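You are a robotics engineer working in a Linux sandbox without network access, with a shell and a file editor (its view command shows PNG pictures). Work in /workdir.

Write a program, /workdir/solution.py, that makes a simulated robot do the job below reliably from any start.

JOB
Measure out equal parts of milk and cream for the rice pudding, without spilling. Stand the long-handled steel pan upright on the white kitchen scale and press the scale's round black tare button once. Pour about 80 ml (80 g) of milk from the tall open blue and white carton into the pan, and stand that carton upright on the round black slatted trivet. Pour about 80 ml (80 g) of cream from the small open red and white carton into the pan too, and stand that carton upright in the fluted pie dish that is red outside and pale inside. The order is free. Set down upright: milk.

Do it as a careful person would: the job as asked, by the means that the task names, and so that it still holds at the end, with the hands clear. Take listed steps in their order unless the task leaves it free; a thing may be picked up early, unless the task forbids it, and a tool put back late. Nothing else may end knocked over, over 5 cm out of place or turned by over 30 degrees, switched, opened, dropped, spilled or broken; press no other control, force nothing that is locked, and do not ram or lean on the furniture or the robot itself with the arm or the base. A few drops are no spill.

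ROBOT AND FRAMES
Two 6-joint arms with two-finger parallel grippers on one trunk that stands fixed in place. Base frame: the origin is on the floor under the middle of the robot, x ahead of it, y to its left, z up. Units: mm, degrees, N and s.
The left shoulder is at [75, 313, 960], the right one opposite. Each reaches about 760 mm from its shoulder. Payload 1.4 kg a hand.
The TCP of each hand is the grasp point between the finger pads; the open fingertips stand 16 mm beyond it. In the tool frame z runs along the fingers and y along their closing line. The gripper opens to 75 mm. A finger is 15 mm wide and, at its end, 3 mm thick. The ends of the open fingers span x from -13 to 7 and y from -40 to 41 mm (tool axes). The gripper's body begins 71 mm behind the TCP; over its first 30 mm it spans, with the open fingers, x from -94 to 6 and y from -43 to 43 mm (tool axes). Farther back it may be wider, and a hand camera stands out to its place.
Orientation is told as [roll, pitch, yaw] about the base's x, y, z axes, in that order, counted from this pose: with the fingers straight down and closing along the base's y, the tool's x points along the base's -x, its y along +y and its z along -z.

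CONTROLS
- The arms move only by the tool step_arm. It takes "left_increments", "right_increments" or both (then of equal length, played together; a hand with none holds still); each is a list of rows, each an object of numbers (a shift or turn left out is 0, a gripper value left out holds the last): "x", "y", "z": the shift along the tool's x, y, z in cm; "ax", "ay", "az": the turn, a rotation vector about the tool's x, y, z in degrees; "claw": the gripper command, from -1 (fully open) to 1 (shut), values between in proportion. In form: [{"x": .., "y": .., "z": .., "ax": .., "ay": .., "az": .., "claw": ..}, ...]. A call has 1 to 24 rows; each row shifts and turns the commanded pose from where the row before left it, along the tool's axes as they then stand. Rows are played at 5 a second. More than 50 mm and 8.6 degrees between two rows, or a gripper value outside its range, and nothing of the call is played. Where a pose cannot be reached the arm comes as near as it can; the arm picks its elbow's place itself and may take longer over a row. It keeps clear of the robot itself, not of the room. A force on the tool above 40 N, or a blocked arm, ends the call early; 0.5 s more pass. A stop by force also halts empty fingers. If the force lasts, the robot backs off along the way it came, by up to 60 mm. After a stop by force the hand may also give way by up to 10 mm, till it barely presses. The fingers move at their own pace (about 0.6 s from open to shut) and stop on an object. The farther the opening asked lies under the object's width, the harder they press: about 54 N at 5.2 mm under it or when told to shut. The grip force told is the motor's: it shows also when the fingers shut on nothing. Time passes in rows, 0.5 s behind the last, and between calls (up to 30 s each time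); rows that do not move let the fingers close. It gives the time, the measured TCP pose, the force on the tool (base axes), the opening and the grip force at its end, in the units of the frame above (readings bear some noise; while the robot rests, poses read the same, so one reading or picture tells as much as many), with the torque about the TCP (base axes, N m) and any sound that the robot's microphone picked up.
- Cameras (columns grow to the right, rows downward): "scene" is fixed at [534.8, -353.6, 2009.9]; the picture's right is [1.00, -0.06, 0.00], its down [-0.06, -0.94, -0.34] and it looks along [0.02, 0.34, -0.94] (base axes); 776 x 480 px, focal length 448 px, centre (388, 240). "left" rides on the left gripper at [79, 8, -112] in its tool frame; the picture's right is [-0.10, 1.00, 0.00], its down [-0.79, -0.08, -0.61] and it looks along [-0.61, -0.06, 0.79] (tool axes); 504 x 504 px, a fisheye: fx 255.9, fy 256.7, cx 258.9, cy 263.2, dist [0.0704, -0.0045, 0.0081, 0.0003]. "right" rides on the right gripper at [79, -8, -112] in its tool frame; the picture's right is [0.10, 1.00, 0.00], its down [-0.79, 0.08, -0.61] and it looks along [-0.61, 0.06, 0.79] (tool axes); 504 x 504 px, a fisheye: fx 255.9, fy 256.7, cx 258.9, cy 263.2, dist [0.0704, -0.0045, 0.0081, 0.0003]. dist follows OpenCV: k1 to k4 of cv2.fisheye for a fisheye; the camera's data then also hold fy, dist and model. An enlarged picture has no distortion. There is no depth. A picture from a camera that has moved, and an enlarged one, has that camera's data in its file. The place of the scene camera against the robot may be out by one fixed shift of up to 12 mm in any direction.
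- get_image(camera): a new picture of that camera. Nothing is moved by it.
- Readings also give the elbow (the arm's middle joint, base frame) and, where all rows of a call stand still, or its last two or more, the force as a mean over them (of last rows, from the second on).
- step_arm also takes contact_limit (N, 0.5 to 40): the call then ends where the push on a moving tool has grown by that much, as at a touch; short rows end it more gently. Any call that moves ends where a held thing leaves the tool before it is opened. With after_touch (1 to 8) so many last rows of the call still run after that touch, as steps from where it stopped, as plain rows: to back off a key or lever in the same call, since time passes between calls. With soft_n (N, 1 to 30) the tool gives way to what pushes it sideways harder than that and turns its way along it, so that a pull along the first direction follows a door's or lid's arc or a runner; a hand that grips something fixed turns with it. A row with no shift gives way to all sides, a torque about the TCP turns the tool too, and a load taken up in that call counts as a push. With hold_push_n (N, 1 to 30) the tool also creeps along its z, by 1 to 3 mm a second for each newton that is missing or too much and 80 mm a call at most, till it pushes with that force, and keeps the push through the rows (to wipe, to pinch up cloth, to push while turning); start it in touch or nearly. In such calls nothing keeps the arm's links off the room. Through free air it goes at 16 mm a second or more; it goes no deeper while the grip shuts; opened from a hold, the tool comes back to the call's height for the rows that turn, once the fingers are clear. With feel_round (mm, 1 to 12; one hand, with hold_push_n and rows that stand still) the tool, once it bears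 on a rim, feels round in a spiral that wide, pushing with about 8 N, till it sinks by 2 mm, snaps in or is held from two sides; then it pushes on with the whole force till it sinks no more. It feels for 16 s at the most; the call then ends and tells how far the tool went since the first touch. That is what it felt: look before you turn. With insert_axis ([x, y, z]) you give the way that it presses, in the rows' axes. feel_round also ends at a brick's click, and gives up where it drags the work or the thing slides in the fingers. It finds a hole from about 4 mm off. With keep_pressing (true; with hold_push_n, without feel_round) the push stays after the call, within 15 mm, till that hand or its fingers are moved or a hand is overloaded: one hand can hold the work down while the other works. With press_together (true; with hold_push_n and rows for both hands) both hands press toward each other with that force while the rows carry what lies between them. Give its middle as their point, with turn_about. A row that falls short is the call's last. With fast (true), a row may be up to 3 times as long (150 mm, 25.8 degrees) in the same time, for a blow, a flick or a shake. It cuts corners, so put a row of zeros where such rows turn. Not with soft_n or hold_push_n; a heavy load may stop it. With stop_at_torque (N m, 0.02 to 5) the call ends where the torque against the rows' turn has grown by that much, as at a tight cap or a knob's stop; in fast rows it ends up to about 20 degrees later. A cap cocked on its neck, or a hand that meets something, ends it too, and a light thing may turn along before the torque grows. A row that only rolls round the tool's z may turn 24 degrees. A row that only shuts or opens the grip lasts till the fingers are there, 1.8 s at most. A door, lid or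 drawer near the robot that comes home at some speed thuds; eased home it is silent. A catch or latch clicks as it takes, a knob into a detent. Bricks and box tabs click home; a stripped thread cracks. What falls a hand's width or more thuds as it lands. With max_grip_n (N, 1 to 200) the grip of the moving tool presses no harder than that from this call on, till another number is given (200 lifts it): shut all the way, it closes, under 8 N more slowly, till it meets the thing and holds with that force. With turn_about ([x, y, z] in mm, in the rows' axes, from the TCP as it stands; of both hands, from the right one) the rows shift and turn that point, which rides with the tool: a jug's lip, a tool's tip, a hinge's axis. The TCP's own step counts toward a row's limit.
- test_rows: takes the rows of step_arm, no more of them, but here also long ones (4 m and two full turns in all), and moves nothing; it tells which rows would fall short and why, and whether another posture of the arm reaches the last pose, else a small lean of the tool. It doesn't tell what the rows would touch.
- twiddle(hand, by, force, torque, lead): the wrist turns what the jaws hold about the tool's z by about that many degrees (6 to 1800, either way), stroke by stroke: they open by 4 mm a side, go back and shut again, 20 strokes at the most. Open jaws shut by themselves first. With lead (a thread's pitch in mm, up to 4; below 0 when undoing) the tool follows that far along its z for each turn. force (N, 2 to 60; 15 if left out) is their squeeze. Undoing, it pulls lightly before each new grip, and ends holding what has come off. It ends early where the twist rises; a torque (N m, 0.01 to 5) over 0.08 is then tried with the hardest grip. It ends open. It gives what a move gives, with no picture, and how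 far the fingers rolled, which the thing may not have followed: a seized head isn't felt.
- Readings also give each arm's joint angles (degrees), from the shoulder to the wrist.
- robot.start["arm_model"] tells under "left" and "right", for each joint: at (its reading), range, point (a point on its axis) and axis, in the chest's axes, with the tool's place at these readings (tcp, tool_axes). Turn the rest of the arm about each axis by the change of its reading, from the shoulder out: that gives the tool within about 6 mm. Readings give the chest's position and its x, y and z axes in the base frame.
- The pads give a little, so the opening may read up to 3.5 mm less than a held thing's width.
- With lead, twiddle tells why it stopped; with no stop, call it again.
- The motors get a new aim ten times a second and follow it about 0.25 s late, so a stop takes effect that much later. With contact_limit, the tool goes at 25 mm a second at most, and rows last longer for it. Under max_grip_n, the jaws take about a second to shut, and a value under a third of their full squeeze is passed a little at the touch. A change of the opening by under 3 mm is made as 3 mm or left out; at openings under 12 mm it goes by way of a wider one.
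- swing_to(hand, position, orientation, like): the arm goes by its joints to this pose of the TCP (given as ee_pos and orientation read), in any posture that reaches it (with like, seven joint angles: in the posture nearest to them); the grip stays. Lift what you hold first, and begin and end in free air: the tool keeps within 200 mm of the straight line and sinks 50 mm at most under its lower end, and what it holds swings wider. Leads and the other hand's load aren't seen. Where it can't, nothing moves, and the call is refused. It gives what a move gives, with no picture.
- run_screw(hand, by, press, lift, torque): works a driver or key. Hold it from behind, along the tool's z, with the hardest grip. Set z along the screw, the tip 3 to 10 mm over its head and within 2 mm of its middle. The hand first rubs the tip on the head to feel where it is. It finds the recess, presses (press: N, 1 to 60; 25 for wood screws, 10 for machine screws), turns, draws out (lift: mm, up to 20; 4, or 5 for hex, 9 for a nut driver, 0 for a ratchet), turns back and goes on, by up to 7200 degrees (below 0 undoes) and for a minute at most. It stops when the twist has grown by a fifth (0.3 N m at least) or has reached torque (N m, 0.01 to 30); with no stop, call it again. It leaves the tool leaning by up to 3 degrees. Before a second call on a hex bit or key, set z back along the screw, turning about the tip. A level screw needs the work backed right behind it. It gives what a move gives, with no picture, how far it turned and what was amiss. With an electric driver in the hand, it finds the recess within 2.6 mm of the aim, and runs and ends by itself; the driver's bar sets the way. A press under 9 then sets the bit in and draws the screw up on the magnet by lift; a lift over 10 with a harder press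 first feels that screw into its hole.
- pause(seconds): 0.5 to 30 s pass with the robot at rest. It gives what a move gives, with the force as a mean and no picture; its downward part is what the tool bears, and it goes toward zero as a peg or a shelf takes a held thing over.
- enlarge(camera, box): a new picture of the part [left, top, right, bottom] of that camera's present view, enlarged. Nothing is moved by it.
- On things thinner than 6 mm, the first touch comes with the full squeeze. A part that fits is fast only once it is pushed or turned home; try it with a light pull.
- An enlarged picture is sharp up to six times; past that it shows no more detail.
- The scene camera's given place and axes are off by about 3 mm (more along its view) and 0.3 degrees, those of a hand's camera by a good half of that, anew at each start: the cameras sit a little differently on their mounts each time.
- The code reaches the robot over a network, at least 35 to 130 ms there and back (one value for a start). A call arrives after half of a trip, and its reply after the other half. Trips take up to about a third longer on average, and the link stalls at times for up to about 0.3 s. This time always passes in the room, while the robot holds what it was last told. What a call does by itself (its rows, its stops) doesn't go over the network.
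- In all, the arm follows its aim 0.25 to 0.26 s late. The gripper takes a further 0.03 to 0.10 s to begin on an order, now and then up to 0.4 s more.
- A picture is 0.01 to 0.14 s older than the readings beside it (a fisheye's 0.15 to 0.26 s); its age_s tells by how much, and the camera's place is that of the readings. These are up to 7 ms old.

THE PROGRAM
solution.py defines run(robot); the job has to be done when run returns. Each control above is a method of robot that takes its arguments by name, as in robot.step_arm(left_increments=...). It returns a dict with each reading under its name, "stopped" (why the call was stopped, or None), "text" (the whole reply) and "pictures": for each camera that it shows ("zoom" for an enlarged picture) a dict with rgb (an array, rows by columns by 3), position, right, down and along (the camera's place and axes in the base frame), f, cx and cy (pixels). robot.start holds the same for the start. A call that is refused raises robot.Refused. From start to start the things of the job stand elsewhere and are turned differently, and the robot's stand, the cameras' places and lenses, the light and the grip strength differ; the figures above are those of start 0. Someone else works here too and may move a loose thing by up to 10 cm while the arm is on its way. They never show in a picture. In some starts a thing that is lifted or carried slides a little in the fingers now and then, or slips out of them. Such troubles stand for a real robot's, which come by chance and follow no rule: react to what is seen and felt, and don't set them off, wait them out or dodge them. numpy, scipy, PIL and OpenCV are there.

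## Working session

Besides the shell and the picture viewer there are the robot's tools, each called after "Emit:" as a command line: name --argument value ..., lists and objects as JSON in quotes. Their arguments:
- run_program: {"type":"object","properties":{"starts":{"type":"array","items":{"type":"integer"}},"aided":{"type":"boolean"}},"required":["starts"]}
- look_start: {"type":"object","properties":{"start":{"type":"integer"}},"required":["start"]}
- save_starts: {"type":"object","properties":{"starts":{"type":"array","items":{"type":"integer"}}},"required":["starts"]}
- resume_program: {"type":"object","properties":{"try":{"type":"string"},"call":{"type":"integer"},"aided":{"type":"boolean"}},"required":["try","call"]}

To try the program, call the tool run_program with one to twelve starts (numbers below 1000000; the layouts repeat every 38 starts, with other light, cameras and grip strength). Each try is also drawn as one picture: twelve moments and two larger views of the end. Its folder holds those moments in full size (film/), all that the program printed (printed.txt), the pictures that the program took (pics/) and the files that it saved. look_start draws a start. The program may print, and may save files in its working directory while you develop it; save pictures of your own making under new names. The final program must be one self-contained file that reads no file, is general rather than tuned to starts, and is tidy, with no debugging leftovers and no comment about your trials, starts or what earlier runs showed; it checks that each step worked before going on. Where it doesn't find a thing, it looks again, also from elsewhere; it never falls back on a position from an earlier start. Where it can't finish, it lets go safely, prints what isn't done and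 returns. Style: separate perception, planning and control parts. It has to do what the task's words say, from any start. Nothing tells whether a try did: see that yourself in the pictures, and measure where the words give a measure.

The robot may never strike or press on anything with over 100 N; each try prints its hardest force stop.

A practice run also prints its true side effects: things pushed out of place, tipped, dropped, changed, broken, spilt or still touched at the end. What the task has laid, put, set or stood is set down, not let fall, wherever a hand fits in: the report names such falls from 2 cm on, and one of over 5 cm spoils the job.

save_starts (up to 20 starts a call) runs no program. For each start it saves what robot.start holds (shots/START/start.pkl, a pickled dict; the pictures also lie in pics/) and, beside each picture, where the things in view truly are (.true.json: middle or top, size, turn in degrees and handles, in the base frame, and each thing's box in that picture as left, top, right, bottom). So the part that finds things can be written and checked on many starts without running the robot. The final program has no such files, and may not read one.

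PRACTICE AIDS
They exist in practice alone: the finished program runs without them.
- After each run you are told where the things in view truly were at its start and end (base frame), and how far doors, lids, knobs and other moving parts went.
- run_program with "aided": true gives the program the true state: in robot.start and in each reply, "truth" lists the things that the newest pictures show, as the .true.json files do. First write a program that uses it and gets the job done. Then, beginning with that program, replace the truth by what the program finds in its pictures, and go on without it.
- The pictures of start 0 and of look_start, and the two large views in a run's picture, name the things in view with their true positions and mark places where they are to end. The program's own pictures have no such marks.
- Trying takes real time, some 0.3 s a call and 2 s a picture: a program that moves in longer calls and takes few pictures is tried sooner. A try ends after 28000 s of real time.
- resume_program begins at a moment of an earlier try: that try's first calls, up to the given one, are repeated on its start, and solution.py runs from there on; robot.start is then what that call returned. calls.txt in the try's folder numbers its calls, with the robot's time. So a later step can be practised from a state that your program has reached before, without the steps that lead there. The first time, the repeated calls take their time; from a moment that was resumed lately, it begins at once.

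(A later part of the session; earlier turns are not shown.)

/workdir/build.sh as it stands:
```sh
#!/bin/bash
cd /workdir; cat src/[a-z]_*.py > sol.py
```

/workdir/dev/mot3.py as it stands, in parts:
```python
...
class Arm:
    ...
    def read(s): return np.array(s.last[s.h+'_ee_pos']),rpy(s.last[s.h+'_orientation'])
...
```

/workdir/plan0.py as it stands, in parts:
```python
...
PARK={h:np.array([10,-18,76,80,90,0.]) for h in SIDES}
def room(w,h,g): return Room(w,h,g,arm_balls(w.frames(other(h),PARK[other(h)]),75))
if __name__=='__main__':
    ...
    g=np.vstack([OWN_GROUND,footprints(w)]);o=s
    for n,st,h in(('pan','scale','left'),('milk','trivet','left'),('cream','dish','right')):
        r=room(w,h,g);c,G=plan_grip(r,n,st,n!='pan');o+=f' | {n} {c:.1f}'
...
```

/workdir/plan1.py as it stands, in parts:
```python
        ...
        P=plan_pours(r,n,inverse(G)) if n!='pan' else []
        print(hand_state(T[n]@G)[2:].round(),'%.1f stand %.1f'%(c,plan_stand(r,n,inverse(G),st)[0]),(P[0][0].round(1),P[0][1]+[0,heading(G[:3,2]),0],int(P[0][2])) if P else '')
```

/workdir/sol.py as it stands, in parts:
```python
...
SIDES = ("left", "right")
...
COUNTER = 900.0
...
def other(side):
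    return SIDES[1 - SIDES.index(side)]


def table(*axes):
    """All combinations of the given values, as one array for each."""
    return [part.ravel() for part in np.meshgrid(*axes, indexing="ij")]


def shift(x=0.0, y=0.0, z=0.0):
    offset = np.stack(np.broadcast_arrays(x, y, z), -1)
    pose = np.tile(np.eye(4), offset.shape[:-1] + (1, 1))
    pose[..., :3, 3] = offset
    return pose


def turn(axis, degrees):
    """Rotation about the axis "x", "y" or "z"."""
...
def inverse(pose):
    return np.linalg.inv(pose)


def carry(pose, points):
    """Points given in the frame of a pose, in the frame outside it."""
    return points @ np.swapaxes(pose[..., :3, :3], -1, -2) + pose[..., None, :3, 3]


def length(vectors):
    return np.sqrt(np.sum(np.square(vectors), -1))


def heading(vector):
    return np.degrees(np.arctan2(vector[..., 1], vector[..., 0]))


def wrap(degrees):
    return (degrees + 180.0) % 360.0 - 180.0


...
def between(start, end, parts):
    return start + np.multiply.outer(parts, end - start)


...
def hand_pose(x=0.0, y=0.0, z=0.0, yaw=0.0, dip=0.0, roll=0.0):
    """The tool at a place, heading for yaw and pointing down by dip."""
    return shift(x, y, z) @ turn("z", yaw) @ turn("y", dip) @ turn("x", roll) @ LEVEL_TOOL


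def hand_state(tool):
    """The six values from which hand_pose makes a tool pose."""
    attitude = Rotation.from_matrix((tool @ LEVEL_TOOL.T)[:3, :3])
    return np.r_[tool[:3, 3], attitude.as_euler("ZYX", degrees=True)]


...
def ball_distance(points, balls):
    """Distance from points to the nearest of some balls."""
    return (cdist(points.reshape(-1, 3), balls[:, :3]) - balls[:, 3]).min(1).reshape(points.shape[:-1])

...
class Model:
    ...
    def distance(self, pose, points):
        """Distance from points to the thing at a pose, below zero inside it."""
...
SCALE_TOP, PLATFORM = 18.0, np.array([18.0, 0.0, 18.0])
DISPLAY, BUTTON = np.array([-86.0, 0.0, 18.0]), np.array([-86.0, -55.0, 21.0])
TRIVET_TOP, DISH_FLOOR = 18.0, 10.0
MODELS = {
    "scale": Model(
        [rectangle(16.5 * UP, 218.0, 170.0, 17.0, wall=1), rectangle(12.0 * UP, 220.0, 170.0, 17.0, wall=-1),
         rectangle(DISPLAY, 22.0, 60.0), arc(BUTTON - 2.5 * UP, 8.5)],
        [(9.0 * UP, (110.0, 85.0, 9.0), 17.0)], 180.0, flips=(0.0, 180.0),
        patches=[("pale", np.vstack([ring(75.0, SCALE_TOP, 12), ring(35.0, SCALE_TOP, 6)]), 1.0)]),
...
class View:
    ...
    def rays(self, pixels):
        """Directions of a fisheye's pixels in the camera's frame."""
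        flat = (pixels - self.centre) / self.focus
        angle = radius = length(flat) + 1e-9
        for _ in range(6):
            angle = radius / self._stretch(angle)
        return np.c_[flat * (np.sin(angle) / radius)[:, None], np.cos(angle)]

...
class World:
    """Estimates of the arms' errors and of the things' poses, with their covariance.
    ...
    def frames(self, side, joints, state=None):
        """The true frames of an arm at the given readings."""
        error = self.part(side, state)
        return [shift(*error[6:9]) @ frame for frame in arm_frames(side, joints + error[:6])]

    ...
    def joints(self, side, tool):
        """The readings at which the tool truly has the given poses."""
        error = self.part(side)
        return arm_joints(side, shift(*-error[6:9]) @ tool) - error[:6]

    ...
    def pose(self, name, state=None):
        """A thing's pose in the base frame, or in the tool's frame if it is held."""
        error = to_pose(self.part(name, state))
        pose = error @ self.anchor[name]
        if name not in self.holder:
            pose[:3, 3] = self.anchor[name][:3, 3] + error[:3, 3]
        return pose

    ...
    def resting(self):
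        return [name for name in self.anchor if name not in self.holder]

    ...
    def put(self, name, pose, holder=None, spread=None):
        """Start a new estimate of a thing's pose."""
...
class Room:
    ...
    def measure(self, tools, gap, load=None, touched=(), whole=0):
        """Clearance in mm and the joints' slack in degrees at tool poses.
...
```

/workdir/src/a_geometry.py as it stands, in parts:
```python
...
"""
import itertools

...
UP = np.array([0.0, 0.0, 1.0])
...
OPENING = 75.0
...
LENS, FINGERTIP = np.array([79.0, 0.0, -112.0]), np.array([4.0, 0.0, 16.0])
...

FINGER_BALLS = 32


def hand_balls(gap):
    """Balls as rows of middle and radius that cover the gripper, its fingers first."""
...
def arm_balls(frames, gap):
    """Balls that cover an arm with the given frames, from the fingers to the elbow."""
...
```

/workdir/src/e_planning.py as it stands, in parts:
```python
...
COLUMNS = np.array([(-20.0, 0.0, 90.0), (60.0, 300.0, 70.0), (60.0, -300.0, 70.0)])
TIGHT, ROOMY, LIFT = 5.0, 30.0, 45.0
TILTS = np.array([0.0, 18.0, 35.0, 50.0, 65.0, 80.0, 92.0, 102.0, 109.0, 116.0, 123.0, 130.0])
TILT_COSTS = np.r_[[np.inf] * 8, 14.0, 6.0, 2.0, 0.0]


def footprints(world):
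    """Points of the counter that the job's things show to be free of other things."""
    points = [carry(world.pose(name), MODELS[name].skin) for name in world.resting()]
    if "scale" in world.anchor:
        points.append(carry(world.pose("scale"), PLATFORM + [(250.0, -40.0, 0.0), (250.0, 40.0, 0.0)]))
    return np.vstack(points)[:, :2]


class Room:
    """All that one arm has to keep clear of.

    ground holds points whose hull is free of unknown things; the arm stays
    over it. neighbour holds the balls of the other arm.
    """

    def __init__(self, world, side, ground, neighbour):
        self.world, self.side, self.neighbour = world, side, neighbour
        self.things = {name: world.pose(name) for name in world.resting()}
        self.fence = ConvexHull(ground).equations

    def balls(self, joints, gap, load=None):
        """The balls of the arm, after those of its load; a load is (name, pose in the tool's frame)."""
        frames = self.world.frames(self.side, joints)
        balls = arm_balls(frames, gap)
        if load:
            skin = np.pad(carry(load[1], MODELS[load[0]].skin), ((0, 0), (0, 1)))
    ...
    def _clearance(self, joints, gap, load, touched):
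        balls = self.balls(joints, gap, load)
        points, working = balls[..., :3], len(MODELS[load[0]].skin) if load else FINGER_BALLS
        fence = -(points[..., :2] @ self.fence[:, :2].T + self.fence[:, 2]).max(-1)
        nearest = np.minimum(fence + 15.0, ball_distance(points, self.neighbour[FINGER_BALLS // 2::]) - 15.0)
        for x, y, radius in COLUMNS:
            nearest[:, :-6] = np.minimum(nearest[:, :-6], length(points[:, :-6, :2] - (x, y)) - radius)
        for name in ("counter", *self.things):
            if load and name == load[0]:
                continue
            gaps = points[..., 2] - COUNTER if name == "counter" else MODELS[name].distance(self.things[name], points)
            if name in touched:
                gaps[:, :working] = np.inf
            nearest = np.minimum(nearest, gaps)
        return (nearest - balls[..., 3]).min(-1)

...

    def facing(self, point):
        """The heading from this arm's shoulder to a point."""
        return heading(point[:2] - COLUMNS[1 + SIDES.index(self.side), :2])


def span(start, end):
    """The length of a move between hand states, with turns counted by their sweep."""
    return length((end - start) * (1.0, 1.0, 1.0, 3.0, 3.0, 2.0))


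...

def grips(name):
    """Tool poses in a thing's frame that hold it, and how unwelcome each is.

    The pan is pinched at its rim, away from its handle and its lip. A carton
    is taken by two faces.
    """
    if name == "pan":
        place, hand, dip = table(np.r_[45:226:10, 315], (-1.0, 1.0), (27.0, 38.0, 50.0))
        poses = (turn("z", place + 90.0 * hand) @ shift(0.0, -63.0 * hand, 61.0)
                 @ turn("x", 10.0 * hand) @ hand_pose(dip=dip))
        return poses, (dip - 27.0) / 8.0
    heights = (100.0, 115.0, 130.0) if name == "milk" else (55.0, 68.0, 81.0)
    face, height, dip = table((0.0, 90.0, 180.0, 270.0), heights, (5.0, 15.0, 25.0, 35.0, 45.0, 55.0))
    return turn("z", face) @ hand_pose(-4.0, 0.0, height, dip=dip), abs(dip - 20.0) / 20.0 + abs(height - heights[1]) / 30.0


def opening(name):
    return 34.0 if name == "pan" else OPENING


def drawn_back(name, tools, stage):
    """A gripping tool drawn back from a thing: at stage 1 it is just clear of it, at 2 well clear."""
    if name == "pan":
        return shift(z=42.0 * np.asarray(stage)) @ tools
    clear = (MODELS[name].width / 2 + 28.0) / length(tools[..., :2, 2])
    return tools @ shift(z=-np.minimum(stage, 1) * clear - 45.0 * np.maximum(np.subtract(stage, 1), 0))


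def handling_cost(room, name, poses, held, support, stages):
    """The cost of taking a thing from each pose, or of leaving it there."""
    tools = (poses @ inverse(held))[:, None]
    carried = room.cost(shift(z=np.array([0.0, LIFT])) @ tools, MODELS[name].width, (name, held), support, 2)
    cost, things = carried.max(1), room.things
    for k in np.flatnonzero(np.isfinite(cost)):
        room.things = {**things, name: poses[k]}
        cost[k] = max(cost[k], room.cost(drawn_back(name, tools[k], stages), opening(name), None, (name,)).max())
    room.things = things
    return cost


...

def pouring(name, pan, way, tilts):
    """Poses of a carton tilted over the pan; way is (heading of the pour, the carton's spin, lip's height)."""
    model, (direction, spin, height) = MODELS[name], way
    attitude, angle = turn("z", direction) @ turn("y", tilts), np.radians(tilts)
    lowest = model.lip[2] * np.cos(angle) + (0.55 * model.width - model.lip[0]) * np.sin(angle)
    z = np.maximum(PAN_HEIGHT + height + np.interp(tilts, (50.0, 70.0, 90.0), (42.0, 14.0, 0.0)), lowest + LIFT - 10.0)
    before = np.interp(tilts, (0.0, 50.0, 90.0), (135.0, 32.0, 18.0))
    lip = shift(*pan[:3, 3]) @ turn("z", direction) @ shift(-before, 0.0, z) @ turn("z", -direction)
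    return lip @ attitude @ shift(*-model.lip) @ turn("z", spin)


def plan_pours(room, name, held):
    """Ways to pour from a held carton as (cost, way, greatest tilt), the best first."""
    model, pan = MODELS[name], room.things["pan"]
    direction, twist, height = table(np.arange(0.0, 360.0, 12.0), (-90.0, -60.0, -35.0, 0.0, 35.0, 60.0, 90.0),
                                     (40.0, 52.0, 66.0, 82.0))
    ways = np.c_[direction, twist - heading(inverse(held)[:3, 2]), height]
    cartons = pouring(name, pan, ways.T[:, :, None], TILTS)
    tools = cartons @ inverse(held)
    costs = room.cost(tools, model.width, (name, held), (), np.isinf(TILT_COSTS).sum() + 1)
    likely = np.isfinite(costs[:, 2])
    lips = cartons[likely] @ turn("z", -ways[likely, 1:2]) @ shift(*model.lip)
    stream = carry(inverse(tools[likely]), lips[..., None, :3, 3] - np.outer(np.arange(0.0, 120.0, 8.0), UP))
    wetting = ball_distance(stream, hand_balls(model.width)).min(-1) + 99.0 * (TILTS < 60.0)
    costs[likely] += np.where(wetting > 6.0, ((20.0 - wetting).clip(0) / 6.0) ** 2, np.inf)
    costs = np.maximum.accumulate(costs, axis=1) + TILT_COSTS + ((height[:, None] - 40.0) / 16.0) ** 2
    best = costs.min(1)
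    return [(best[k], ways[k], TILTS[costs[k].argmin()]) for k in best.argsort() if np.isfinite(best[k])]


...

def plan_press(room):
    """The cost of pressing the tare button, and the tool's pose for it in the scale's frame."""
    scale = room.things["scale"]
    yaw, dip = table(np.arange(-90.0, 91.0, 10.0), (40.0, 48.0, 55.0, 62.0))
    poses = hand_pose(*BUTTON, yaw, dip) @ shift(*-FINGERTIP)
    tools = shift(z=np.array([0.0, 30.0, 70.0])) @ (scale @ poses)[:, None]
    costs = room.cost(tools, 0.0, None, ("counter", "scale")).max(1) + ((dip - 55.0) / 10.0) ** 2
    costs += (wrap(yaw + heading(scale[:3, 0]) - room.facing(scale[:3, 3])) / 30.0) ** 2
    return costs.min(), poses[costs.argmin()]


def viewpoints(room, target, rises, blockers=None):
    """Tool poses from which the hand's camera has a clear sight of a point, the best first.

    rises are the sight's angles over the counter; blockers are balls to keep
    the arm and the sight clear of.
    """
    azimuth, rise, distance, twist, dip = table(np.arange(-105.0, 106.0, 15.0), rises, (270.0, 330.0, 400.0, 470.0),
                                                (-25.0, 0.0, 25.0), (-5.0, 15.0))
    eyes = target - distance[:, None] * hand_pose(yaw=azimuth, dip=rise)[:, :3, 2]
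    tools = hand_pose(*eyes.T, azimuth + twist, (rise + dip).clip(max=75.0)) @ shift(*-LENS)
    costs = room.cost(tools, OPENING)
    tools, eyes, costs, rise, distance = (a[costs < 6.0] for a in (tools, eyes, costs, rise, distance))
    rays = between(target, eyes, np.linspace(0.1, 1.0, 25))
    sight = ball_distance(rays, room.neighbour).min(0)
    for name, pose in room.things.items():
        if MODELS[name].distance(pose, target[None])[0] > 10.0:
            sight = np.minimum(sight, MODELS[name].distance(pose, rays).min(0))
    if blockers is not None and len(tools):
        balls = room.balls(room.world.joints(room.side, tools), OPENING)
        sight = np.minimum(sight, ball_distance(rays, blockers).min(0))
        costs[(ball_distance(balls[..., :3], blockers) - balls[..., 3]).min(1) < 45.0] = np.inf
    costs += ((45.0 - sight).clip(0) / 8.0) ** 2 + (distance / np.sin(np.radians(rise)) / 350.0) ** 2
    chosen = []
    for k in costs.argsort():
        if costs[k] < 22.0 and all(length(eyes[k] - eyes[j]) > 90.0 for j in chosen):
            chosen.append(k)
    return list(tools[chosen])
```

```bash
cd /workdir && python - <<'E'
p='/workdir/src/e_planning.py';s=open(p).read()
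s=s.replace('''TILT_COSTS = np.r_[[np.inf] * 8, 14.0, 6.0, 2.0, 0.0]
''','''TILT_COSTS = np.r_[[np.inf] * 8, 14.0, 5.0, 1.0, 0.0]
HOVER = {"counter": LIFT, "scale": 30.0, "trivet": 30.0, "dish": 62.0}
''')
s=s.replace("(27.0, 38.0, 50.0))","(22.0, 27.0, 35.0))").replace("return poses, (dip - 27.0) / 8.0","return poses, abs(dip - 27.0) / 4.0")
s=s.replace("(55.0, 68.0, 81.0)","(64.0, 78.0, 92.0)").replace("(5.0, 15.0, 25.0, 35.0, 45.0, 55.0))","(6.0, 14.0, 22.0, 30.0, 40.0, 52.0))")
a=s.index('def handling_cost');b=s.index('def pouring')
s=s[:a]+'''def handling_cost(room, name, poses, held, stand=None):
    """The cost of leaving a thing at each pose on a stand or, with no stand, of taking it from there."""
    tools, touched = (poses @ inverse(held))[:, None], ("counter", stand) if stand else ("counter", *room.things)
    raised = shift(z=np.array([0.0, HOVER.get(stand, LIFT)])) @ tools
    cost, things = room.cost(raised, MODELS[name].width, (name, held), touched, 2).max(1), room.things
    for k in np.flatnonzero(np.isfinite(cost)):
        room.things = {**things, name: poses[k]}
        backing = drawn_back(name, tools[k], np.array([0.0, 1.0, 1.4 if stand else 2.0]))
        cost[k] = max(cost[k], room.cost(backing, opening(name), None, (name,)).max())
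    room.things = things
    return cost


def plan_stand(room, name, held, stand):
    """The cost of standing a held thing on its stand, and its pose there in the stand's frame."""
    base = room.things[stand]
    facing = room.facing(base[:3, 3]) - heading(base[:3, 0])
    if stand == "scale":
        yaw, offset = table(np.arange(-70.0, 71.0, 7.0), (0.0, 12.0, 24.0))
        poses = shift(*PLATFORM) @ turn("z", facing) @ shift(-offset) @ turn("z", yaw - facing)
        unwelcome = (yaw / 22.0) ** 2 + (offset / 10.0) ** 2
    else:
        offsets, height = ((0.0, 20.0, 35.0, 50.0), DISH_FLOOR) if stand == "dish" else ((0.0, 12.0, 24.0), TRIVET_TOP)
        azimuth, offset = table(facing + np.arange(-75.0, 76.0, 12.5), offsets)
        poses = turn("z", azimuth) @ shift(-offset, 0.0, height) @ turn("z", -heading(inverse(held)[:3, 2]))
        unwelcome = 3.0 * (offset / offsets[-1]) ** 2
    costs = unwelcome + handling_cost(room, name, base @ poses, held, stand)
    return costs.min(), poses[costs.argmin()]


'''+s[b:]
a=s.index('    costs = np.maximum.accumulate');b=s.index('def plan_press')
s=s[:a]+'''    for k in np.flatnonzero(np.isfinite(costs[:, :9]).all(1)):
        balls = room.balls(room.world.joints(room.side, tools[k, [3, 6, 8]]), model.width).reshape(-1, 4)
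        costs[k] += ((45.0 - ball_distance(display_sights(room), balls).min(0).max()).clip(0) / 10.0) ** 2
    costs = np.maximum.accumulate(costs, axis=1) + TILT_COSTS + ((height[:, None] - 40.0) / 16.0) ** 2
    best = costs.min(1)
    return [(best[k], ways[k], TILTS[costs[k].argmin()]) for k in best.argsort() if np.isfinite(best[k])]


def display_place(scale):
    return carry(scale, DISPLAY[None])[0]


def display_sights(room):
    """Points along lines on which the other arm may come to watch the display."""
    azimuth, rise = table(np.array([35.0, 55.0, 75.0]) * (1.0 if room.side == "left" else -1.0), (35.0, 50.0))
    display = display_place(room.things["scale"])
    return between(display, display - 300.0 * hand_pose(yaw=azimuth, dip=rise)[:, :3, 2], np.linspace(0.1, 1.0, 12))


def onward_cost(room, name, held, stand, pour):
    """The cost of what is to be done with a held thing."""
    cost = plan_stand(room, name, held, stand)[0] if stand in room.things else 0.0
    if pour and np.isfinite(cost):
        cost += min([way[0] for way in plan_pours(room, name, held)], default=np.inf)
    return cost


def plan_grip(rooms, name, stand, pour):
    """The cost, arm and grip that best serve to take a thing, pour from it if need be and stand it."""
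    (poses, unwelcome), best = grips(name), (np.inf, None, None)
    for room in rooms:
        costs = unwelcome + [handling_cost(room, name, room.things[name][None], inverse(grip))[0] for grip in poses]
        for k in costs.argsort():
            if costs[k] < best[0]:
                cost = costs[k] + onward_cost(room, name, inverse(poses[k]), stand, pour)
                best = min(best, (cost, room.side, poses[k]), key=lambda entry: entry[0])
    return best


def plan_spot(room, name, held, counter, rooms=(), stand=None, pour=False):
    """The cost of leaving a held thing on a free spot from where it can be taken better, and its pose there.

    counter holds points whose hull is known to lie on the counter.
    """
    x, y = table(*[np.arange(low, high, 35.0) for low, high in zip(counter.min(0), counter.max(0))])
    fence = ConvexHull(counter).equations
    free = (np.c_[x, y] @ fence[:, :2].T + fence[:, 2]).max(1) < -10.0
    for rival in set(room.things) - {name}:
        free &= MODELS[rival].distance(room.things[rival], np.c_[x, y, np.full(len(x), COUNTER + 9.0)]) > 55.0
    spot, yaw = table(np.flatnonzero(free), np.arange(0.0, 360.0, 15.0))
    poses = shift(x[spot], y[spot], COUNTER) @ turn("z", yaw)
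    costs = handling_cost(room, name, poses, held, "counter")
    costs += length(poses[:, :2, 3] - room.world.pose(name)[:2, 3]) / 100.0 if name in room.things else 0.0
    poses, costs = poses[np.isfinite(costs)], costs[np.isfinite(costs)]
    if stand and len(poses):
        options = [(unwelcome + onward_cost(taker, name, inverse(grip), stand, pour), taker, grip)
                   for taker in rooms for grip, unwelcome in zip(*grips(name, faces=1))]
        onward, taker, grip = min(options, key=lambda entry: entry[0])
        ways = turn("z", np.arange(0.0, 360.0, MODELS[name].symmetry)) @ grip
        costs += onward + np.min([handling_cost(taker, name, poses, inverse(way)) for way in ways], 0)
    return (costs.min(), poses[costs.argmin()]) if len(poses) else (np.inf, None)


'''+s[b:]
s=s.replace("def grips(name):","def grips(name, faces=4):").replace("table((0.0, 90.0, 180.0, 270.0), heights","table(90.0 * np.arange(faces), heights")
open(p,'w').write(s)
s=open('plan0.py').read()
s=s[:s.index("    for n,st,h in")]+'''    cg=footprints(w)
    for n,st in(('pan','scale'),('milk','trivet'),('cream','dish')):
        R={h:room(w,h,g) for h in SIDES};c,h,G=plan_grip(R.values(),n,st,n!='pan');o+=f' | {n} {c:.1f}'
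        if c>28:
            c1,h1,G1=plan_grip(R.values(),n,None,False);c2,P=plan_spot(R[h1],n,inverse(G1),cg,R.values(),st,n!='pan');o+=f' via {h1[0]} {c1:.1f} {c2:.1f}'
            if c1+c2+8<c:
                T[n]=P;w.put(n,P);o+=str(P[:2,3].round());R={h:room(w,h,g) for h in SIDES};c,h,G=plan_grip(R.values(),n,st,n!='pan');o+=f' {c:.1f}'
        if G is None:
            if n=='pan': w.put(n,T['scale']@shift(*PLATFORM))
            continue
        r=R[h];hs=hand_state(T[n]@G);o+=' %s h%.0f y%.0f d%.0f'%(h[0],hs[2]-900,hs[3],hs[4]);held=inverse(G)
        if n!='pan':
            c,way,mx=plan_pours(r,n,held)[0];o+=' P%.0f/%.0f/%.0f/H%.0f/%.0f'%(c,way[0],wrap(way[1]+heading(G[:3,2])),way[2],mx)
            tl=pouring(n,w.pose('pan'),way,TILTS[TILTS<=mx])@G;B=r.balls(w.joints(h,tl),60,(n,held)).reshape(-1,4)
            o+=' V%d'%len(viewpoints(Room(w,other(h),g,B[:20]),carry(T['scale'],DISPLAY[None])[0],(30,40,50,60,70),B))
        c,P=plan_stand(r,n,held,st);o+=' S%.0f'%c+(' yaw%.0f'%heading(P[:3,0]) if n=='pan' else '')+' o%.0f'%length(P[:2,3]-(18*(n=='pan'),0));w.put(n,T[st]@P)
    print(o,'t%.0f'%(time.time()-t0),flush=True)
'''
open('plan0.py','w').write(s)
E
./build.sh; export OMP_NUM_THREADS=1; (python plan0.py 0 1 3 4 7 9 11 14 15 > v/o1.txt 2>&1 &  python plan0.py 20 25 26 27 30 31 33 36 37 > v/o2.txt 2>&1; wait); cat v/o1.txt v/o2.txt
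```

```text
0 | pan 2.1 l h61 y42 d34 S0 yaw-0 o0 | milk 4.1 l h115 y-35 d6 P3/276/60/H66/130 V10 S0 o0 | cream 6.0 r h78 y5 d22 P4/324/60/H66/123 V3 S1 o35 t3
1 | pan 2.1 l h61 y32 d34 S0 yaw-0 o0 | milk 4.1 l h115 y-18 d6 P3/276/60/H66/130 V9 S0 o0 | cream inf via l 0.1 6.2[ 436. -214.] 6.0 r h78 y-15 d22 P4/324/60/H66/123 V3 S1 o35 t6
3 | pan 2.1 l h61 y32 d34 S0 yaw0 o0 | milk 4.7 l h130 y19 d6 P3/264/60/H66/130 V10 S0 o0 | cream inf via l 0.1 5.2[ 392. -250.] 5.1 r h78 y-30 d22 P4/312/35/H52/130 V0 S1 o35 t8
4 | pan 2.1 r h61 y42 d34 S0 yaw-0 o0 | milk 4.1 r h115 y13 d6 P3/324/60/H66/130 V1 S0 o0 | cream inf via r 1.5 4.7[ 445. -382.] 4.5 r h78 y-60 d22 P3/288/35/H66/130 V0 S1 o35 t7
7 | pan 4.1 l h61 y38 d27 S3 yaw-0 o12 | milk 12.8 l h115 y23 d6 P12/240/90/H66/116 V13 S0 o0 | cream inf via r 0.1 inf t3
9 | pan 2.1 l h61 y32 d34 S0 yaw-0 o0 | milk 4.1 l h115 y8 d6 P3/276/60/H66/130 V10 S0 o0 | cream inf via r 1.5 6.1[ 480. -339.] 6.0 r h78 y45 d22 P4/96/-60/H66/123 V11 S1 o35 t6
11 | pan 2.1 r h61 y98 d34 S0 yaw-0 o0 | milk 6.2 l h115 y-29 d6 P5/252/60/H66/123 V17 S0 o0 | cream inf via r 1.5 6.0[ 480. -332.] 5.8 r h78 y45 d22 P4/300/35/H52/130 V0 S1 o35 t7
14 | pan 2.1 l h61 y2 d34 S0 yaw0 o0 | milk 4.1 l h115 y-27 d6 P3/264/60/H66/130 V11 S0 o0 | cream 5.1 r h78 y-38 d22 P4/312/35/H52/130 V0 S1 o35 t5
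15 | pan 2.1 r h61 y98 d34 S0 yaw-0 o0 | milk 6.2 l h115 y21 d6 P5/252/60/H66/123 V16 S0 o0 | cream 5.8 r h78 y-2 d22 P4/300/35/H52/130 V0 S1 o35 t4
20 | pan 2.1 r h61 y98 d34 S0 yaw-0 o0 | milk 6.2 l h115 y-13 d6 P5/252/60/H66/123 V15 S0 o0 | cream 5.8 r h78 y24 d22 P4/300/35/H52/130 V0 S1 o35 t4
25 | pan 4.1 l h61 y40 d27 S3 yaw-0 o12 | milk 12.8 l h115 y-12 d6 P12/240/90/H66/116 V14 S0 o0 | cream inf via r 0.1 inf t2
26 | pan 2.1 l h61 y2 d34 S0 yaw-0 o0 | milk 4.1 l h115 y-20 d6 P3/276/60/H66/130 V12 S0 o0 | cream 6.1 r h78 y-12 d22 P4/324/60/H66/123 V2 S1 o35 t4
27 | pan 2.1 l h61 y42 d34 S0 yaw0 o0 | milk 4.1 l h115 y9 d6 P3/264/60/H66/130 V12 S0 o0 | cream 5.2 r h78 y-26 d22 P4/312/35/H52/130 V0 S1 o35 t5
30 | pan 4.1 l h61 y40 d27 S3 yaw-0 o12 | milk 12.8 l h115 y-4 d6 P12/240/90/H66/116 V13 S0 o0 | cream inf via l 0.1 inf t3
31 | pan 2.8 l h61 y20 d27 S1 yaw7 o0 | milk 4.2 l h115 y1 d6 P3/264/60/H66/130 V11 S0 o0 | cream 11.5 r h64 y30 d30 P5/108/-35/H66/130 V9 S3 o20 t4
33 | pan 2.1 l h61 y32 d34 S0 yaw-0 o0 | milk 4.1 l h115 y-3 d6 P3/276/60/H66/130 V10 S0 o0 | cream 12.4 r h64 y-3 d30 P6/324/60/H66/123 V3 S3 o20 t3
36 | pan 2.1 l h61 y32 d34 S0 yaw0 o0 | milk 4.1 l h115 y12 d6 P3/264/60/H66/130 V11 S0 o0 | cream inf via l 0.1 5.6[ 373. -181.] 5.2 r h78 y60 d22 P4/312/35/H52/130 V0 S1 o35 t7
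37 | pan 2.1 r h61 y98 d34 S0 yaw-0 o0 | milk 7.3 l h130 y-65 d6 P6/36/-60/H66/123 V0 S0 o0 | cream 5.8 r h78 y-32 d22 P4/300/35/H52/130 V0 S1 o35 t5
```

```bash
cd /workdir && cat > plan2.py <<'E'
from plan0 import *
s=sys.argv[1];n='cream';h='right';T=things(s);w=World()
for k in T: w.put(k,T[k])
g=np.vstack([OWN_GROUND,footprints(w)]);w.put('pan',T['scale']@shift(*PLATFORM)@shift(-11,5));w.put('milk',T['trivet']@shift(z=18))
r=room(w,h,g);np.set_printoptions(precision=0)
for G,u in zip(*grips(n,1)):
    P=plan_pours(r,n,inverse(G))
    print(hand_state(G)[[2,4]],'stand %.1f'%plan_stand(r,n,inverse(G),'dish')[0],(P[0][0].round(1),P[0][1],int(P[0][2])) if P else '')
for ht,dip in((78,22),(92,14),(92,6)):
  G=hand_pose(-4,0,ht,dip=dip);held=inverse(G)
  for d,tw in((100,-90),(115,-90),(130,-90),(85,-60),(100,-60),(300,90)):
    way=(d,tw,66);C=pouring(n,w.pose('pan'),way,TILTS);c,sl=r.measure(C@G,53,(n,held))
    print(ht,dip,d,tw,c.clip(-99),sl)
E
python plan2.py 25;  python plan2.py 7 | head -18
```

```text
[64.  6.] stand inf (np.float64(4.1), array([ 96., -60.,  52.]), 130)
[64. 14.] stand 12.5 (np.float64(9.3), array([312.,  60.,  40.]), 123)
[64. 22.] stand inf 
[64. 30.] stand inf 
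[64. 40.] stand inf 
[64. 52.] stand inf 
[78.  6.] stand inf (np.float64(4.3), array([312.,  60.,  52.]), 123)
[78. 14.] stand 5.5 
[78. 22.] stand inf 
[78. 30.] stand inf 
[78. 40.] stand inf 
[78. 52.] stand inf 
[92.  6.] stand 5.0 (np.float64(6.0), array([108., -60.,  52.]), 123)
[92. 14.] stand inf 
[92. 22.] stand inf 
[92. 30.] stand inf 
[92. 40.] stand inf 
[92. 52.] stand inf 
78 22 100 -90 [ 35.  42.  38.  38.  34.  27.  24.  16.  11. -99. -99. -99.] [ 36.  33.  30.  26.  33.  38.  23.  11.   2.  -7. -15. -23.]
78 22 115 -90 [-99.  42.  38.  38.  34.  27.  24.  16.  11. -99. -99. -99.] [ -5.  17.  25.  31.  39.  37.  24.  13.   5.  -2. -10. -17.]
78 22 130 -90 [-99. -99.  38.  38.  34.  27.  24.  16.  11.   6. -99. -99.] [ -1.  -1.   5.  26.  38.  36.  24.  14.   8.   1.  -6. -12.]
78 22 85 -60 [ 37.  33. -99. -99. -99. -99. -99. -99. -99. -99. -99. -99.] [51. 33. -1. -1. -1. -1. -1. -1. -1. -1. -1. -1.]
78 22 100 -60 [ 37.  33. -99. -99. -99. -99. -99. -99. -99. -99. -99. -99.] [ 21.   1.  -1.  -1.  -1.  -1.  -1.  -1.  -1.  -1.  -1. -11.]
78 22 300 90 [ 47.  42.  38.  38.  34.  27.  24.  16.  11. -99. -99. -99.] [ 20.  25.  28.  30.  38.  38.  24.  12.   4.  -4. -11. -19.]
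92 14 100 -90 [ 35.  42.  38.  38.  38.  28.  24.  15.   9. -99. -99. -99.] [ 48.  45.  42.  38.  43.  37.  24.  12.   4.  -3. -11. -19.]
92 14 115 -90 [ 33.  42.  38.  38.  38.  28.  24.  15.   9. -99. -99. -99.] [ 25.  32.  38.  41.  47.  36.  24.  14.   6.  -1.  -8. -15.]
92 14 130 -90 [-99. -99.  38.  38.  38.  28.  24.  15.   9.   4. -99. -99.] [ -1.  -1.  24.  36.  45.  36.  24.  15.   8.   1.  -5. -12.]
92 14 85 -60 [ 37.  33.  29. -99. -99. -99. -99. -99. -99. -99. -99. -99.] [60. 45. 24. -1. -1. -1. -1. -1. -1. -1. -1. -1.]
92 14 100 -60 [ 37.  33.  29. -99. -99. -99. -99. -99. -99. -99. -99. -99.] [36. 25.  7. -1. -1. -1. -1. -1. -1. -1. -1. -4.]
92 14 300 90 [ 47.  42.  38.  38.  38.  28.  24.  15.   9. -99. -99. -99.] [ 35.  38.  40.  41.  46.  37.  24.  13.   6.  -2.  -9. -16.]
92 6 100 -90 [ 35.  42.  38.  38.  35.  27.  24.  19.  14. -99. -99. -99.] [ 58.  56.  53.  50.  52.  36.  24.  13.   6.  -1.  -8. -16.]
92 6 115 -90 [ 33.  42.  38.  38.  35.  27.  24.  19.  14. -99. -99. -99.] [ 40.  44.  48.  49.  51.  36.  24.  14.   7.  -0.  -7. -14.]
92 6 130 -90 [-99.  42.  38.  38.  35.  27.  24.  19.  14.  10. -99. -99.] [ -1.  20.  34.  42.  48.  36.  24.  14.   8.   1.  -6. -13.]
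92 6 85 -60 [ 37.  33.  29.  28.  29. -99. -99. -99. -99. -99. -99. -99.] [59. 57. 42. 19.  2. -1. -1. -1. -1. -1. -1. -1.]
92 6 100 -60 [ 37.  33.  29.  28.  29.  34. -99. -99. -99. -99. -99.  33.] [46. 40. 29. 14. 11.  6. -0. -1. -1. -1. -2.  0.]
92 6 300 90 [ 46.  42.  38.  38.  35.  27.  24.  19.  14. -99. -99. -99.] [ 48.  50.  50.  50.  51.  36.  24.  14.   7.  -0.  -8. -15.]
[64.  6.] stand inf (np.float64(4.1), array([312.,  60.,  52.]), 123)
[64. 14.] stand 10.0 (np.float64(9.3), array([312.,  60.,  40.]), 123)
[64. 22.] stand 3.8 
[64. 30.] stand 3.4 
[64. 40.] stand inf 
[64. 52.] stand inf 
[78.  6.] stand inf (np.float64(4.3), array([312.,  60.,  52.]), 123)
[78. 14.] stand 3.2 
[78. 22.] stand 1.5 
[78. 30.] stand 1.5 
[78. 40.] stand inf 
[78. 52.] stand inf 
[92.  6.] stand 5.0 (np.float64(6.5), array([300.,  60.,  52.]), 123)
[92. 14.] stand 1.9 
[92. 22.] stand 1.0 
[92. 30.] stand 1.6 
[92. 40.] stand inf 
[92. 52.] stand inf 
```

```bash
cd /workdir && python - <<'E'
p='/workdir/src/e_planning.py';s=open(p).read()
s=s.replace('''TILT_COSTS = np.r_[[np.inf] * 8, 14.0, 5.0, 1.0, 0.0]
''','')
# ways out
a=s.index('def grips');b=s.index('def plan_stand')
s=s[:a]+'''def grips(name, faces=4):
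    """Tool poses in a thing's frame that hold it, and how unwelcome each is.

    The pan is pinched at its rim, away from its handle and its lip. A carton
    is taken by two faces.
    """
    if name == "pan":
        place, hand, dip = table(np.r_[45:226:10, 315], (-1.0, 1.0), (22.0, 27.0, 35.0))
        poses = (turn("z", place + 90.0 * hand) @ shift(0.0, -63.0 * hand, 61.0)
                 @ turn("x", 10.0 * hand) @ hand_pose(dip=dip))
        return poses, abs(dip - 27.0) / 3.0
    face, k = table(90.0 * np.arange(faces), np.arange(len(CARTON_GRIPS[name])))
    height, dip = np.array(CARTON_GRIPS[name], float)[k].T
    return turn("z", face) @ hand_pose(-4.0, 0.0, height, dip=dip), 0.25 * k


def opening(name):
    return 34.0 if name == "pan" else OPENING


def ways_out(name, held):
    """Shifts in a gripping tool's frame that just take its open fingers clear of the thing."""
    grip = inverse(held)
    if name == "pan":
        return [42.0 * held[:3, 2]]
    back = -UP * (MODELS[name].width / 2 + 28.0) / length(grip[:2, 2])
    return [back] if name == "milk" else [back, held[:3, 2] * (MODELS[name].lip[2] + 24.0 - grip[2, 3])]


def drawn_back(tool, way, beyond):
    """A gripping tool drawn back along a way out, and farther by so many mm."""
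    return tool @ shift(*np.multiply.outer(way, 1.0 + np.asarray(beyond) / length(way)))


def plan_way_out(room, name, pose, held, beyond):
    """The cost of the best way out from a grip on a thing that stands at a pose, and that way."""
    things, ways = room.things, ways_out(name, held)
    room.things = {**things, name: pose}
    tools = [drawn_back(pose @ inverse(held), way, (-length(way), 0.0, beyond)) for way in ways]
    costs = room.cost(np.array(tools), opening(name), None, (name,), 3).max(1) + 0.5 * np.arange(len(ways))
    room.things = things
    return costs.min(), ways[costs.argmin()]


def handling_cost(room, name, poses, held, stand=None):
    """The cost of leaving a thing at each pose on a stand or, with no stand, of taking it from there."""
    touched = ("counter", stand) if stand else ("counter", *room.things)
    tools = shift(z=np.array([0.0, HOVER.get(stand, LIFT)])) @ (poses @ inverse(held))[:, None]
    cost = room.cost(tools, MODELS[name].width, (name, held), touched, 2).max(1)
    for k in np.flatnonzero(np.isfinite(cost)):
        cost[k] = max(cost[k], plan_way_out(room, name, poses[k], held, 20.0 if stand else STANDOFF)[0])
    return cost


'''+s[b:]
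s=s.replace("TIGHT, ROOMY, LIFT = 5.0, 30.0, 45.0","TIGHT, ROOMY, LIFT, STANDOFF = 5.0, 30.0, 45.0, 40.0")
s=s.replace('''HOVER = {''','''CARTON_GRIPS = {"milk": ((115, 14), (115, 6), (130, 14), (130, 6), (115, 24), (130, 34)),
                "cream": ((78, 22), (86, 16), (70, 28), (94, 12), (100, 7), (86, 30), (62, 34))}
HOVER = {''')
a=s.index('def plan_pours');b=s.index('def onward_cost')
s=s[:a]+'''def plan_pour(room, name, held):
    """The best way to pour from a held carton as cost, way, greatest tilt and the poses for the watching hand."""
    model, pan, load = MODELS[name], room.things["pan"], (name, held)
    direction, twist, height = table(np.arange(0.0, 360.0, 12.0), (-90, -75, -60, -40, 40, 60, 75, 90),
                                     (40.0, 52.0, 66.0, 82.0))
    ways = np.c_[direction, twist - heading(inverse(held)[:3, 2]), height]
    cartons = pouring(name, pan, ways.T[:, :, None], TILTS)
    tools = cartons @ inverse(held)
    costs = room.cost(tools, model.width, load, (), np.sum(TILTS < 105.0))
    likely = np.isfinite(costs[:, 0])
    lips = (cartons[likely] @ turn("z", -ways[likely, 1:2]) @ shift(*model.lip))[..., None, :3, 3]
    stream = carry(inverse(tools[likely]), lips - np.outer(np.arange(0.0, 120.0, 8.0), UP))
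    dry = ball_distance(stream, hand_balls(model.width)).min(-1) + np.interp(TILTS, (50.0, 80.0), (20.0, 0.0))
    costs[likely] += np.where(dry > 5.0, ((20.0 - dry).clip(0) / 6.0) ** 2, np.inf)
    left_inside = model.width / 2000.0 * (model.width / 2 - 11.0) ** 2 / np.tan(np.radians((TILTS - 90.0).clip(0.1)))
    costs = np.maximum.accumulate(costs, axis=1) + np.where(TILTS > 100.0, (left_inside / 16.0) ** 2, np.inf)
    costs += ((height[:, None] - 40.0) / 16.0) ** 2
    best = np.inf, None, None, None
    for k in costs.min(1).argsort():
        if costs[k].min() + 1.0 >= best[0]:
            break
        last = costs[k].argmin()
        sweep = room.balls(room.world.joints(room.side, tools[k, :last + 1]), model.width, load)
        watching, lookouts = room.partner.display_lookouts.rank(sweep[3:], sweep)
        best = min(best, (costs[k, last] + watching, ways[k], TILTS[last], lookouts), key=lambda entry: entry[0])
    return best


'''+s[b:]
s=s.replace("cost += min([way[0] for way in plan_pours(room, name, held)], default=np.inf)","cost += plan_pour(room, name, held)[0]")
a=s.index('def viewpoints')
s=s[:a].rstrip()+'\n'
s=s.replace('''def span(start''','''class Lookouts:
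    """Tool poses from which an arm's camera has a clear sight of a point.

    rises are the angles of the sight over the counter.
    """

    def __init__(self, room, target, rises):
        azimuth, rise, distance, twist, dip = table(
            np.arange(-120.0, 121.0, 12.0), rises, (270.0, 330.0, 400.0, 470.0), (0.0, -25.0, 25.0), (10.0, -8.0))
        eyes = target - distance[:, None] * hand_pose(yaw=azimuth, dip=rise)[:, :3, 2]
        tools = hand_pose(*eyes.T, azimuth + twist, (rise + dip).clip(max=75.0)) @ shift(*-LENS)
        costs = room.cost(tools, OPENING) + (distance / np.sin(np.radians(rise)) / 400.0) ** 2
        chosen = np.arange(0, len(costs), 6) + costs.reshape(-1, 6).argmin(1)
        chosen = chosen[costs[chosen] < 9.0]
        self.tools, self.costs = tools[chosen], costs[chosen]
        self.rays = between(target, eyes[chosen], np.linspace(0.1, 1.0, 14))
        self.balls = room.balls(room.world.joints(room.side, self.tools), OPENING)[:, COARSE_BALLS]
        self.sight = np.full(len(chosen), np.inf)
        for name, pose in room.things.items():
            if len(chosen) and MODELS[name].distance(pose, target[None])[0] > 10.0:
                self.sight = np.minimum(self.sight, MODELS[name].distance(pose, self.rays).min(0) + 15.0)

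    def rank(self, screens, neighbours):
        """The cost of the best lookout, and the good ones in order, given balls that hide and balls to keep off."""
        if not len(self.tools):
            return np.inf, []
        screens, neighbours = (balls.reshape(-1, 4)[::2] for balls in (screens, neighbours))
        sight = np.minimum(self.sight, ball_distance(self.rays, screens).min(0))
        costs = self.costs + np.where(sight > 20.0, ((50.0 - sight).clip(0) / 10.0) ** 2, np.inf)
        balls = self.balls[np.isfinite(costs)]
        gaps = (ball_distance(balls[..., :3], neighbours) - balls[..., 3]).min(1)
        costs[np.isfinite(costs)] += np.where(gaps > 45.0, ((70.0 - gaps).clip(0) / 12.0) ** 2, np.inf)
        chosen = []
        for k in costs.argsort()[:np.isfinite(costs).sum()]:
            if len(chosen) < 4 and all(length(self.rays[3, k] - self.rays[3, j]) > 25.0 for j in chosen):
                chosen.append(k)
        return costs.min(), list(self.tools[chosen])


def span(start''')
s=s.replace('''    over it. neighbour holds the balls of the other arm.
    """

    def __init__(self, world, side, ground, neighbour):
        self.world, self.side, self.neighbour = world, side, neighbour
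''','''    over it. balls holds the balls of both arms.
    """

    def __init__(self, world, side, ground, balls, partner=None):
        self.world, self.side, self.neighbour = world, side, balls[other(side)]
        self.partner = partner or Room(world, other(side), ground, balls, self)
''')
s=s.replace("self.neighbour[FINGER_BALLS // 2::]","self.neighbour[COARSE_BALLS]")
s=s.replace('''    def facing(self''','''    @functools.cached_property
    def display_lookouts(self):
        return Lookouts(self, carry(self.things["scale"], DISPLAY[None])[0], (28.0, 38.0, 48.0, 60.0))

    def facing(self''')
s=s.replace('''        self.things = {name: world.pose(name) for name in world.resting()}
''','''        self.things = {name: world.pose(name) for name in world.resting()}
''')
open(p,'w').write(s)
p='/workdir/src/a_geometry.py';s=open(p).read()
s=s.replace("FINGER_BALLS = 32\n","FINGER_BALLS = 32\nCOARSE_BALLS = np.r_[0:32:4, 15, 31:54]\n").replace("import itertools","import functools\nimport itertools")
open(p,'w').write(s)
s=open('plan0.py').read()
s=s.replace("arm_balls(w.frames(other(h),PARK[other(h)]),75))","{k:arm_balls(w.frames(k,PARK[k]),75) for k in SIDES})")
a=s.index("            c,way,mx=");b=s.index("        c,P=plan_stand")
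s=s[:a]+'''            c,way,mx,L=plan_pour(r,n,held);o+=' P%.0f/%.0f/%.0f/H%.0f/%.0f V%d'%(c,way[0],wrap(way[1]+heading(G[:3,2])),way[2],mx,len(L))
'''+s[b:]
open('plan0.py','w').write(s)
E
./build.sh; export OMP_NUM_THREADS=1; (python plan0.py 0 1 3 4 7 9 11 14 15 > v/o1.txt 2>&1 &  python plan0.py 20 25 26 27 30 31 33 36 37 > v/o2.txt 2>&1; wait); cat v/o1.txt v/o2.txt
```

```text
0 | pan 2.7 l h61 y10 d27 S1 yaw-0 o0 | milk 7.3 l h115 y-35 d6 P7/276/60/H66/130 V4 S0 o0 | cream 8.3 r h78 y5 d22 P7/108/-60/H66/116 V4 S1 o35 t4
1 | pan 2.7 l h61 y10 d27 S1 yaw-0 o0 | milk 7.8 l h115 y-18 d6 P7/276/60/H66/130 V4 S0 o0 | cream 8.8 r h78 y18 d22 P7/108/-60/H66/116 V4 S1 o35 t4
3 | pan 2.7 l h61 y30 d27 S1 yaw0 o0 | milk 7.5 l h130 y19 d6 P7/264/60/H66/130 V4 S0 o0 | cream 10.8 r h86 y20 d30 P7/108/-40/H66/123 V4 S0 o0 t4
4 | pan 2.7 r h61 y40 d27 S1 yaw-0 o0 | milk 9.8 l h115 y13 d6 P9/240/75/H52/116 V4 S0 o0 | cream 8.7 r h78 y-14 d22 P7/84/-40/H66/130 V4 S1 o35 t5
7 | pan 4.1 l h61 y38 d27 S3 yaw-0 o12 | milk 8.6 l h115 y23 d6 P8/288/75/H52/130 V4 S0 o0 | cream 10.3 r h78 y8 d22 P9/108/-75/H66/109 V4 S1 o35 t3
9 | pan 2.7 l h61 y10 d27 S1 yaw-0 o0 | milk 7.3 l h115 y8 d6 P7/276/60/H66/130 V4 S0 o0 | cream 8.1 r h78 y-5 d22 P6/96/-60/H66/116 V4 S1 o35 t4
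11 | pan 2.7 r h61 y100 d27 S1 yaw-0 o0 | milk 7.6 l h115 y-29 d6 P7/276/75/H66/123 V4 S0 o0 | cream 8.4 r h78 y-15 d22 P6/84/-60/H66/123 V4 S1 o35 t4
14 | pan 2.7 l h61 y30 d27 S1 yaw0 o0 | milk 7.0 l h115 y-27 d6 P7/264/60/H66/130 V4 S0 o0 | cream 8.4 r h78 y52 d22 P7/108/-60/H66/116 V4 S1 o35 t8
15 | pan 2.7 r h61 y100 d27 S1 yaw-0 o0 | milk 7.6 l h115 y21 d6 P7/276/75/H66/123 V4 S0 o0 | cream 8.3 r h78 y-2 d22 P7/84/-60/H66/123 V4 S1 o35 t6
20 | pan 2.7 r h61 y100 d27 S1 yaw-0 o0 | milk 7.6 l h115 y-13 d6 P7/276/75/H66/123 V4 S0 o0 | cream 9.2 r h78 y24 d22 P8/96/-60/H66/116 V4 S1 o35 t5
25 | pan 4.1 l h61 y40 d27 S3 yaw-0 o12 | milk 8.6 l h115 y-12 d6 P8/288/75/H52/130 V4 S0 o0 | cream 14.7 r h100 y-17 d7 P7/108/-60/H52/116 V4 S3 o50 t2
26 | pan 2.7 l h61 y50 d27 S1 yaw-0 o0 | milk 7.3 l h115 y-20 d6 P7/276/60/H66/130 V4 S0 o0 | cream 7.3 r h78 y-12 d22 P6/108/-60/H66/116 V4 S1 o35 t5
27 | pan 2.7 l h61 y20 d27 S1 yaw0 o0 | milk 7.0 l h115 y9 d6 P7/264/60/H66/130 V4 S0 o0 | cream 8.0 r h78 y-26 d22 P6/96/-60/H66/123 V4 S1 o35 t7
30 | pan 4.1 l h61 y40 d27 S3 yaw-0 o12 | milk 8.6 l h115 y-4 d6 P8/288/75/H52/130 V4 S0 o0 | cream 11.7 r h86 y-38 d16 P9/108/-75/H66/109 V4 S2 o35 t2
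31 | pan 2.8 l h61 y20 d27 S1 yaw7 o0 | milk 7.0 l h115 y1 d6 P7/264/60/H66/130 V4 S0 o0 | cream 8.9 r h78 y30 d22 P7/108/-60/H66/116 V4 S1 o35 t5
33 | pan 2.7 l h61 y10 d27 S1 yaw-0 o0 | milk 7.3 l h115 y-3 d6 P7/276/60/H66/130 V4 S0 o0 | cream 8.8 r h78 y-3 d22 P7/108/-60/H66/116 V4 S1 o35 t4
36 | pan 2.7 l h61 y20 d27 S1 yaw0 o0 | milk 7.0 l h115 y12 d6 P7/264/60/H66/130 V4 S0 o0 | cream inf via l 0.0 7.3[ 338. -181.] 7.0 r h78 y-15 d22 P5/108/-60/H66/116 V4 S1 o35 t10
37 | pan 2.7 r h61 y100 d27 S1 yaw-0 o0 | milk 8.4 l h130 y-65 d6 P7/276/75/H66/123 V4 S0 o0 | cream 8.2 r h78 y-32 d22 P7/84/-60/H66/123 V4 S1 o35 t7
```

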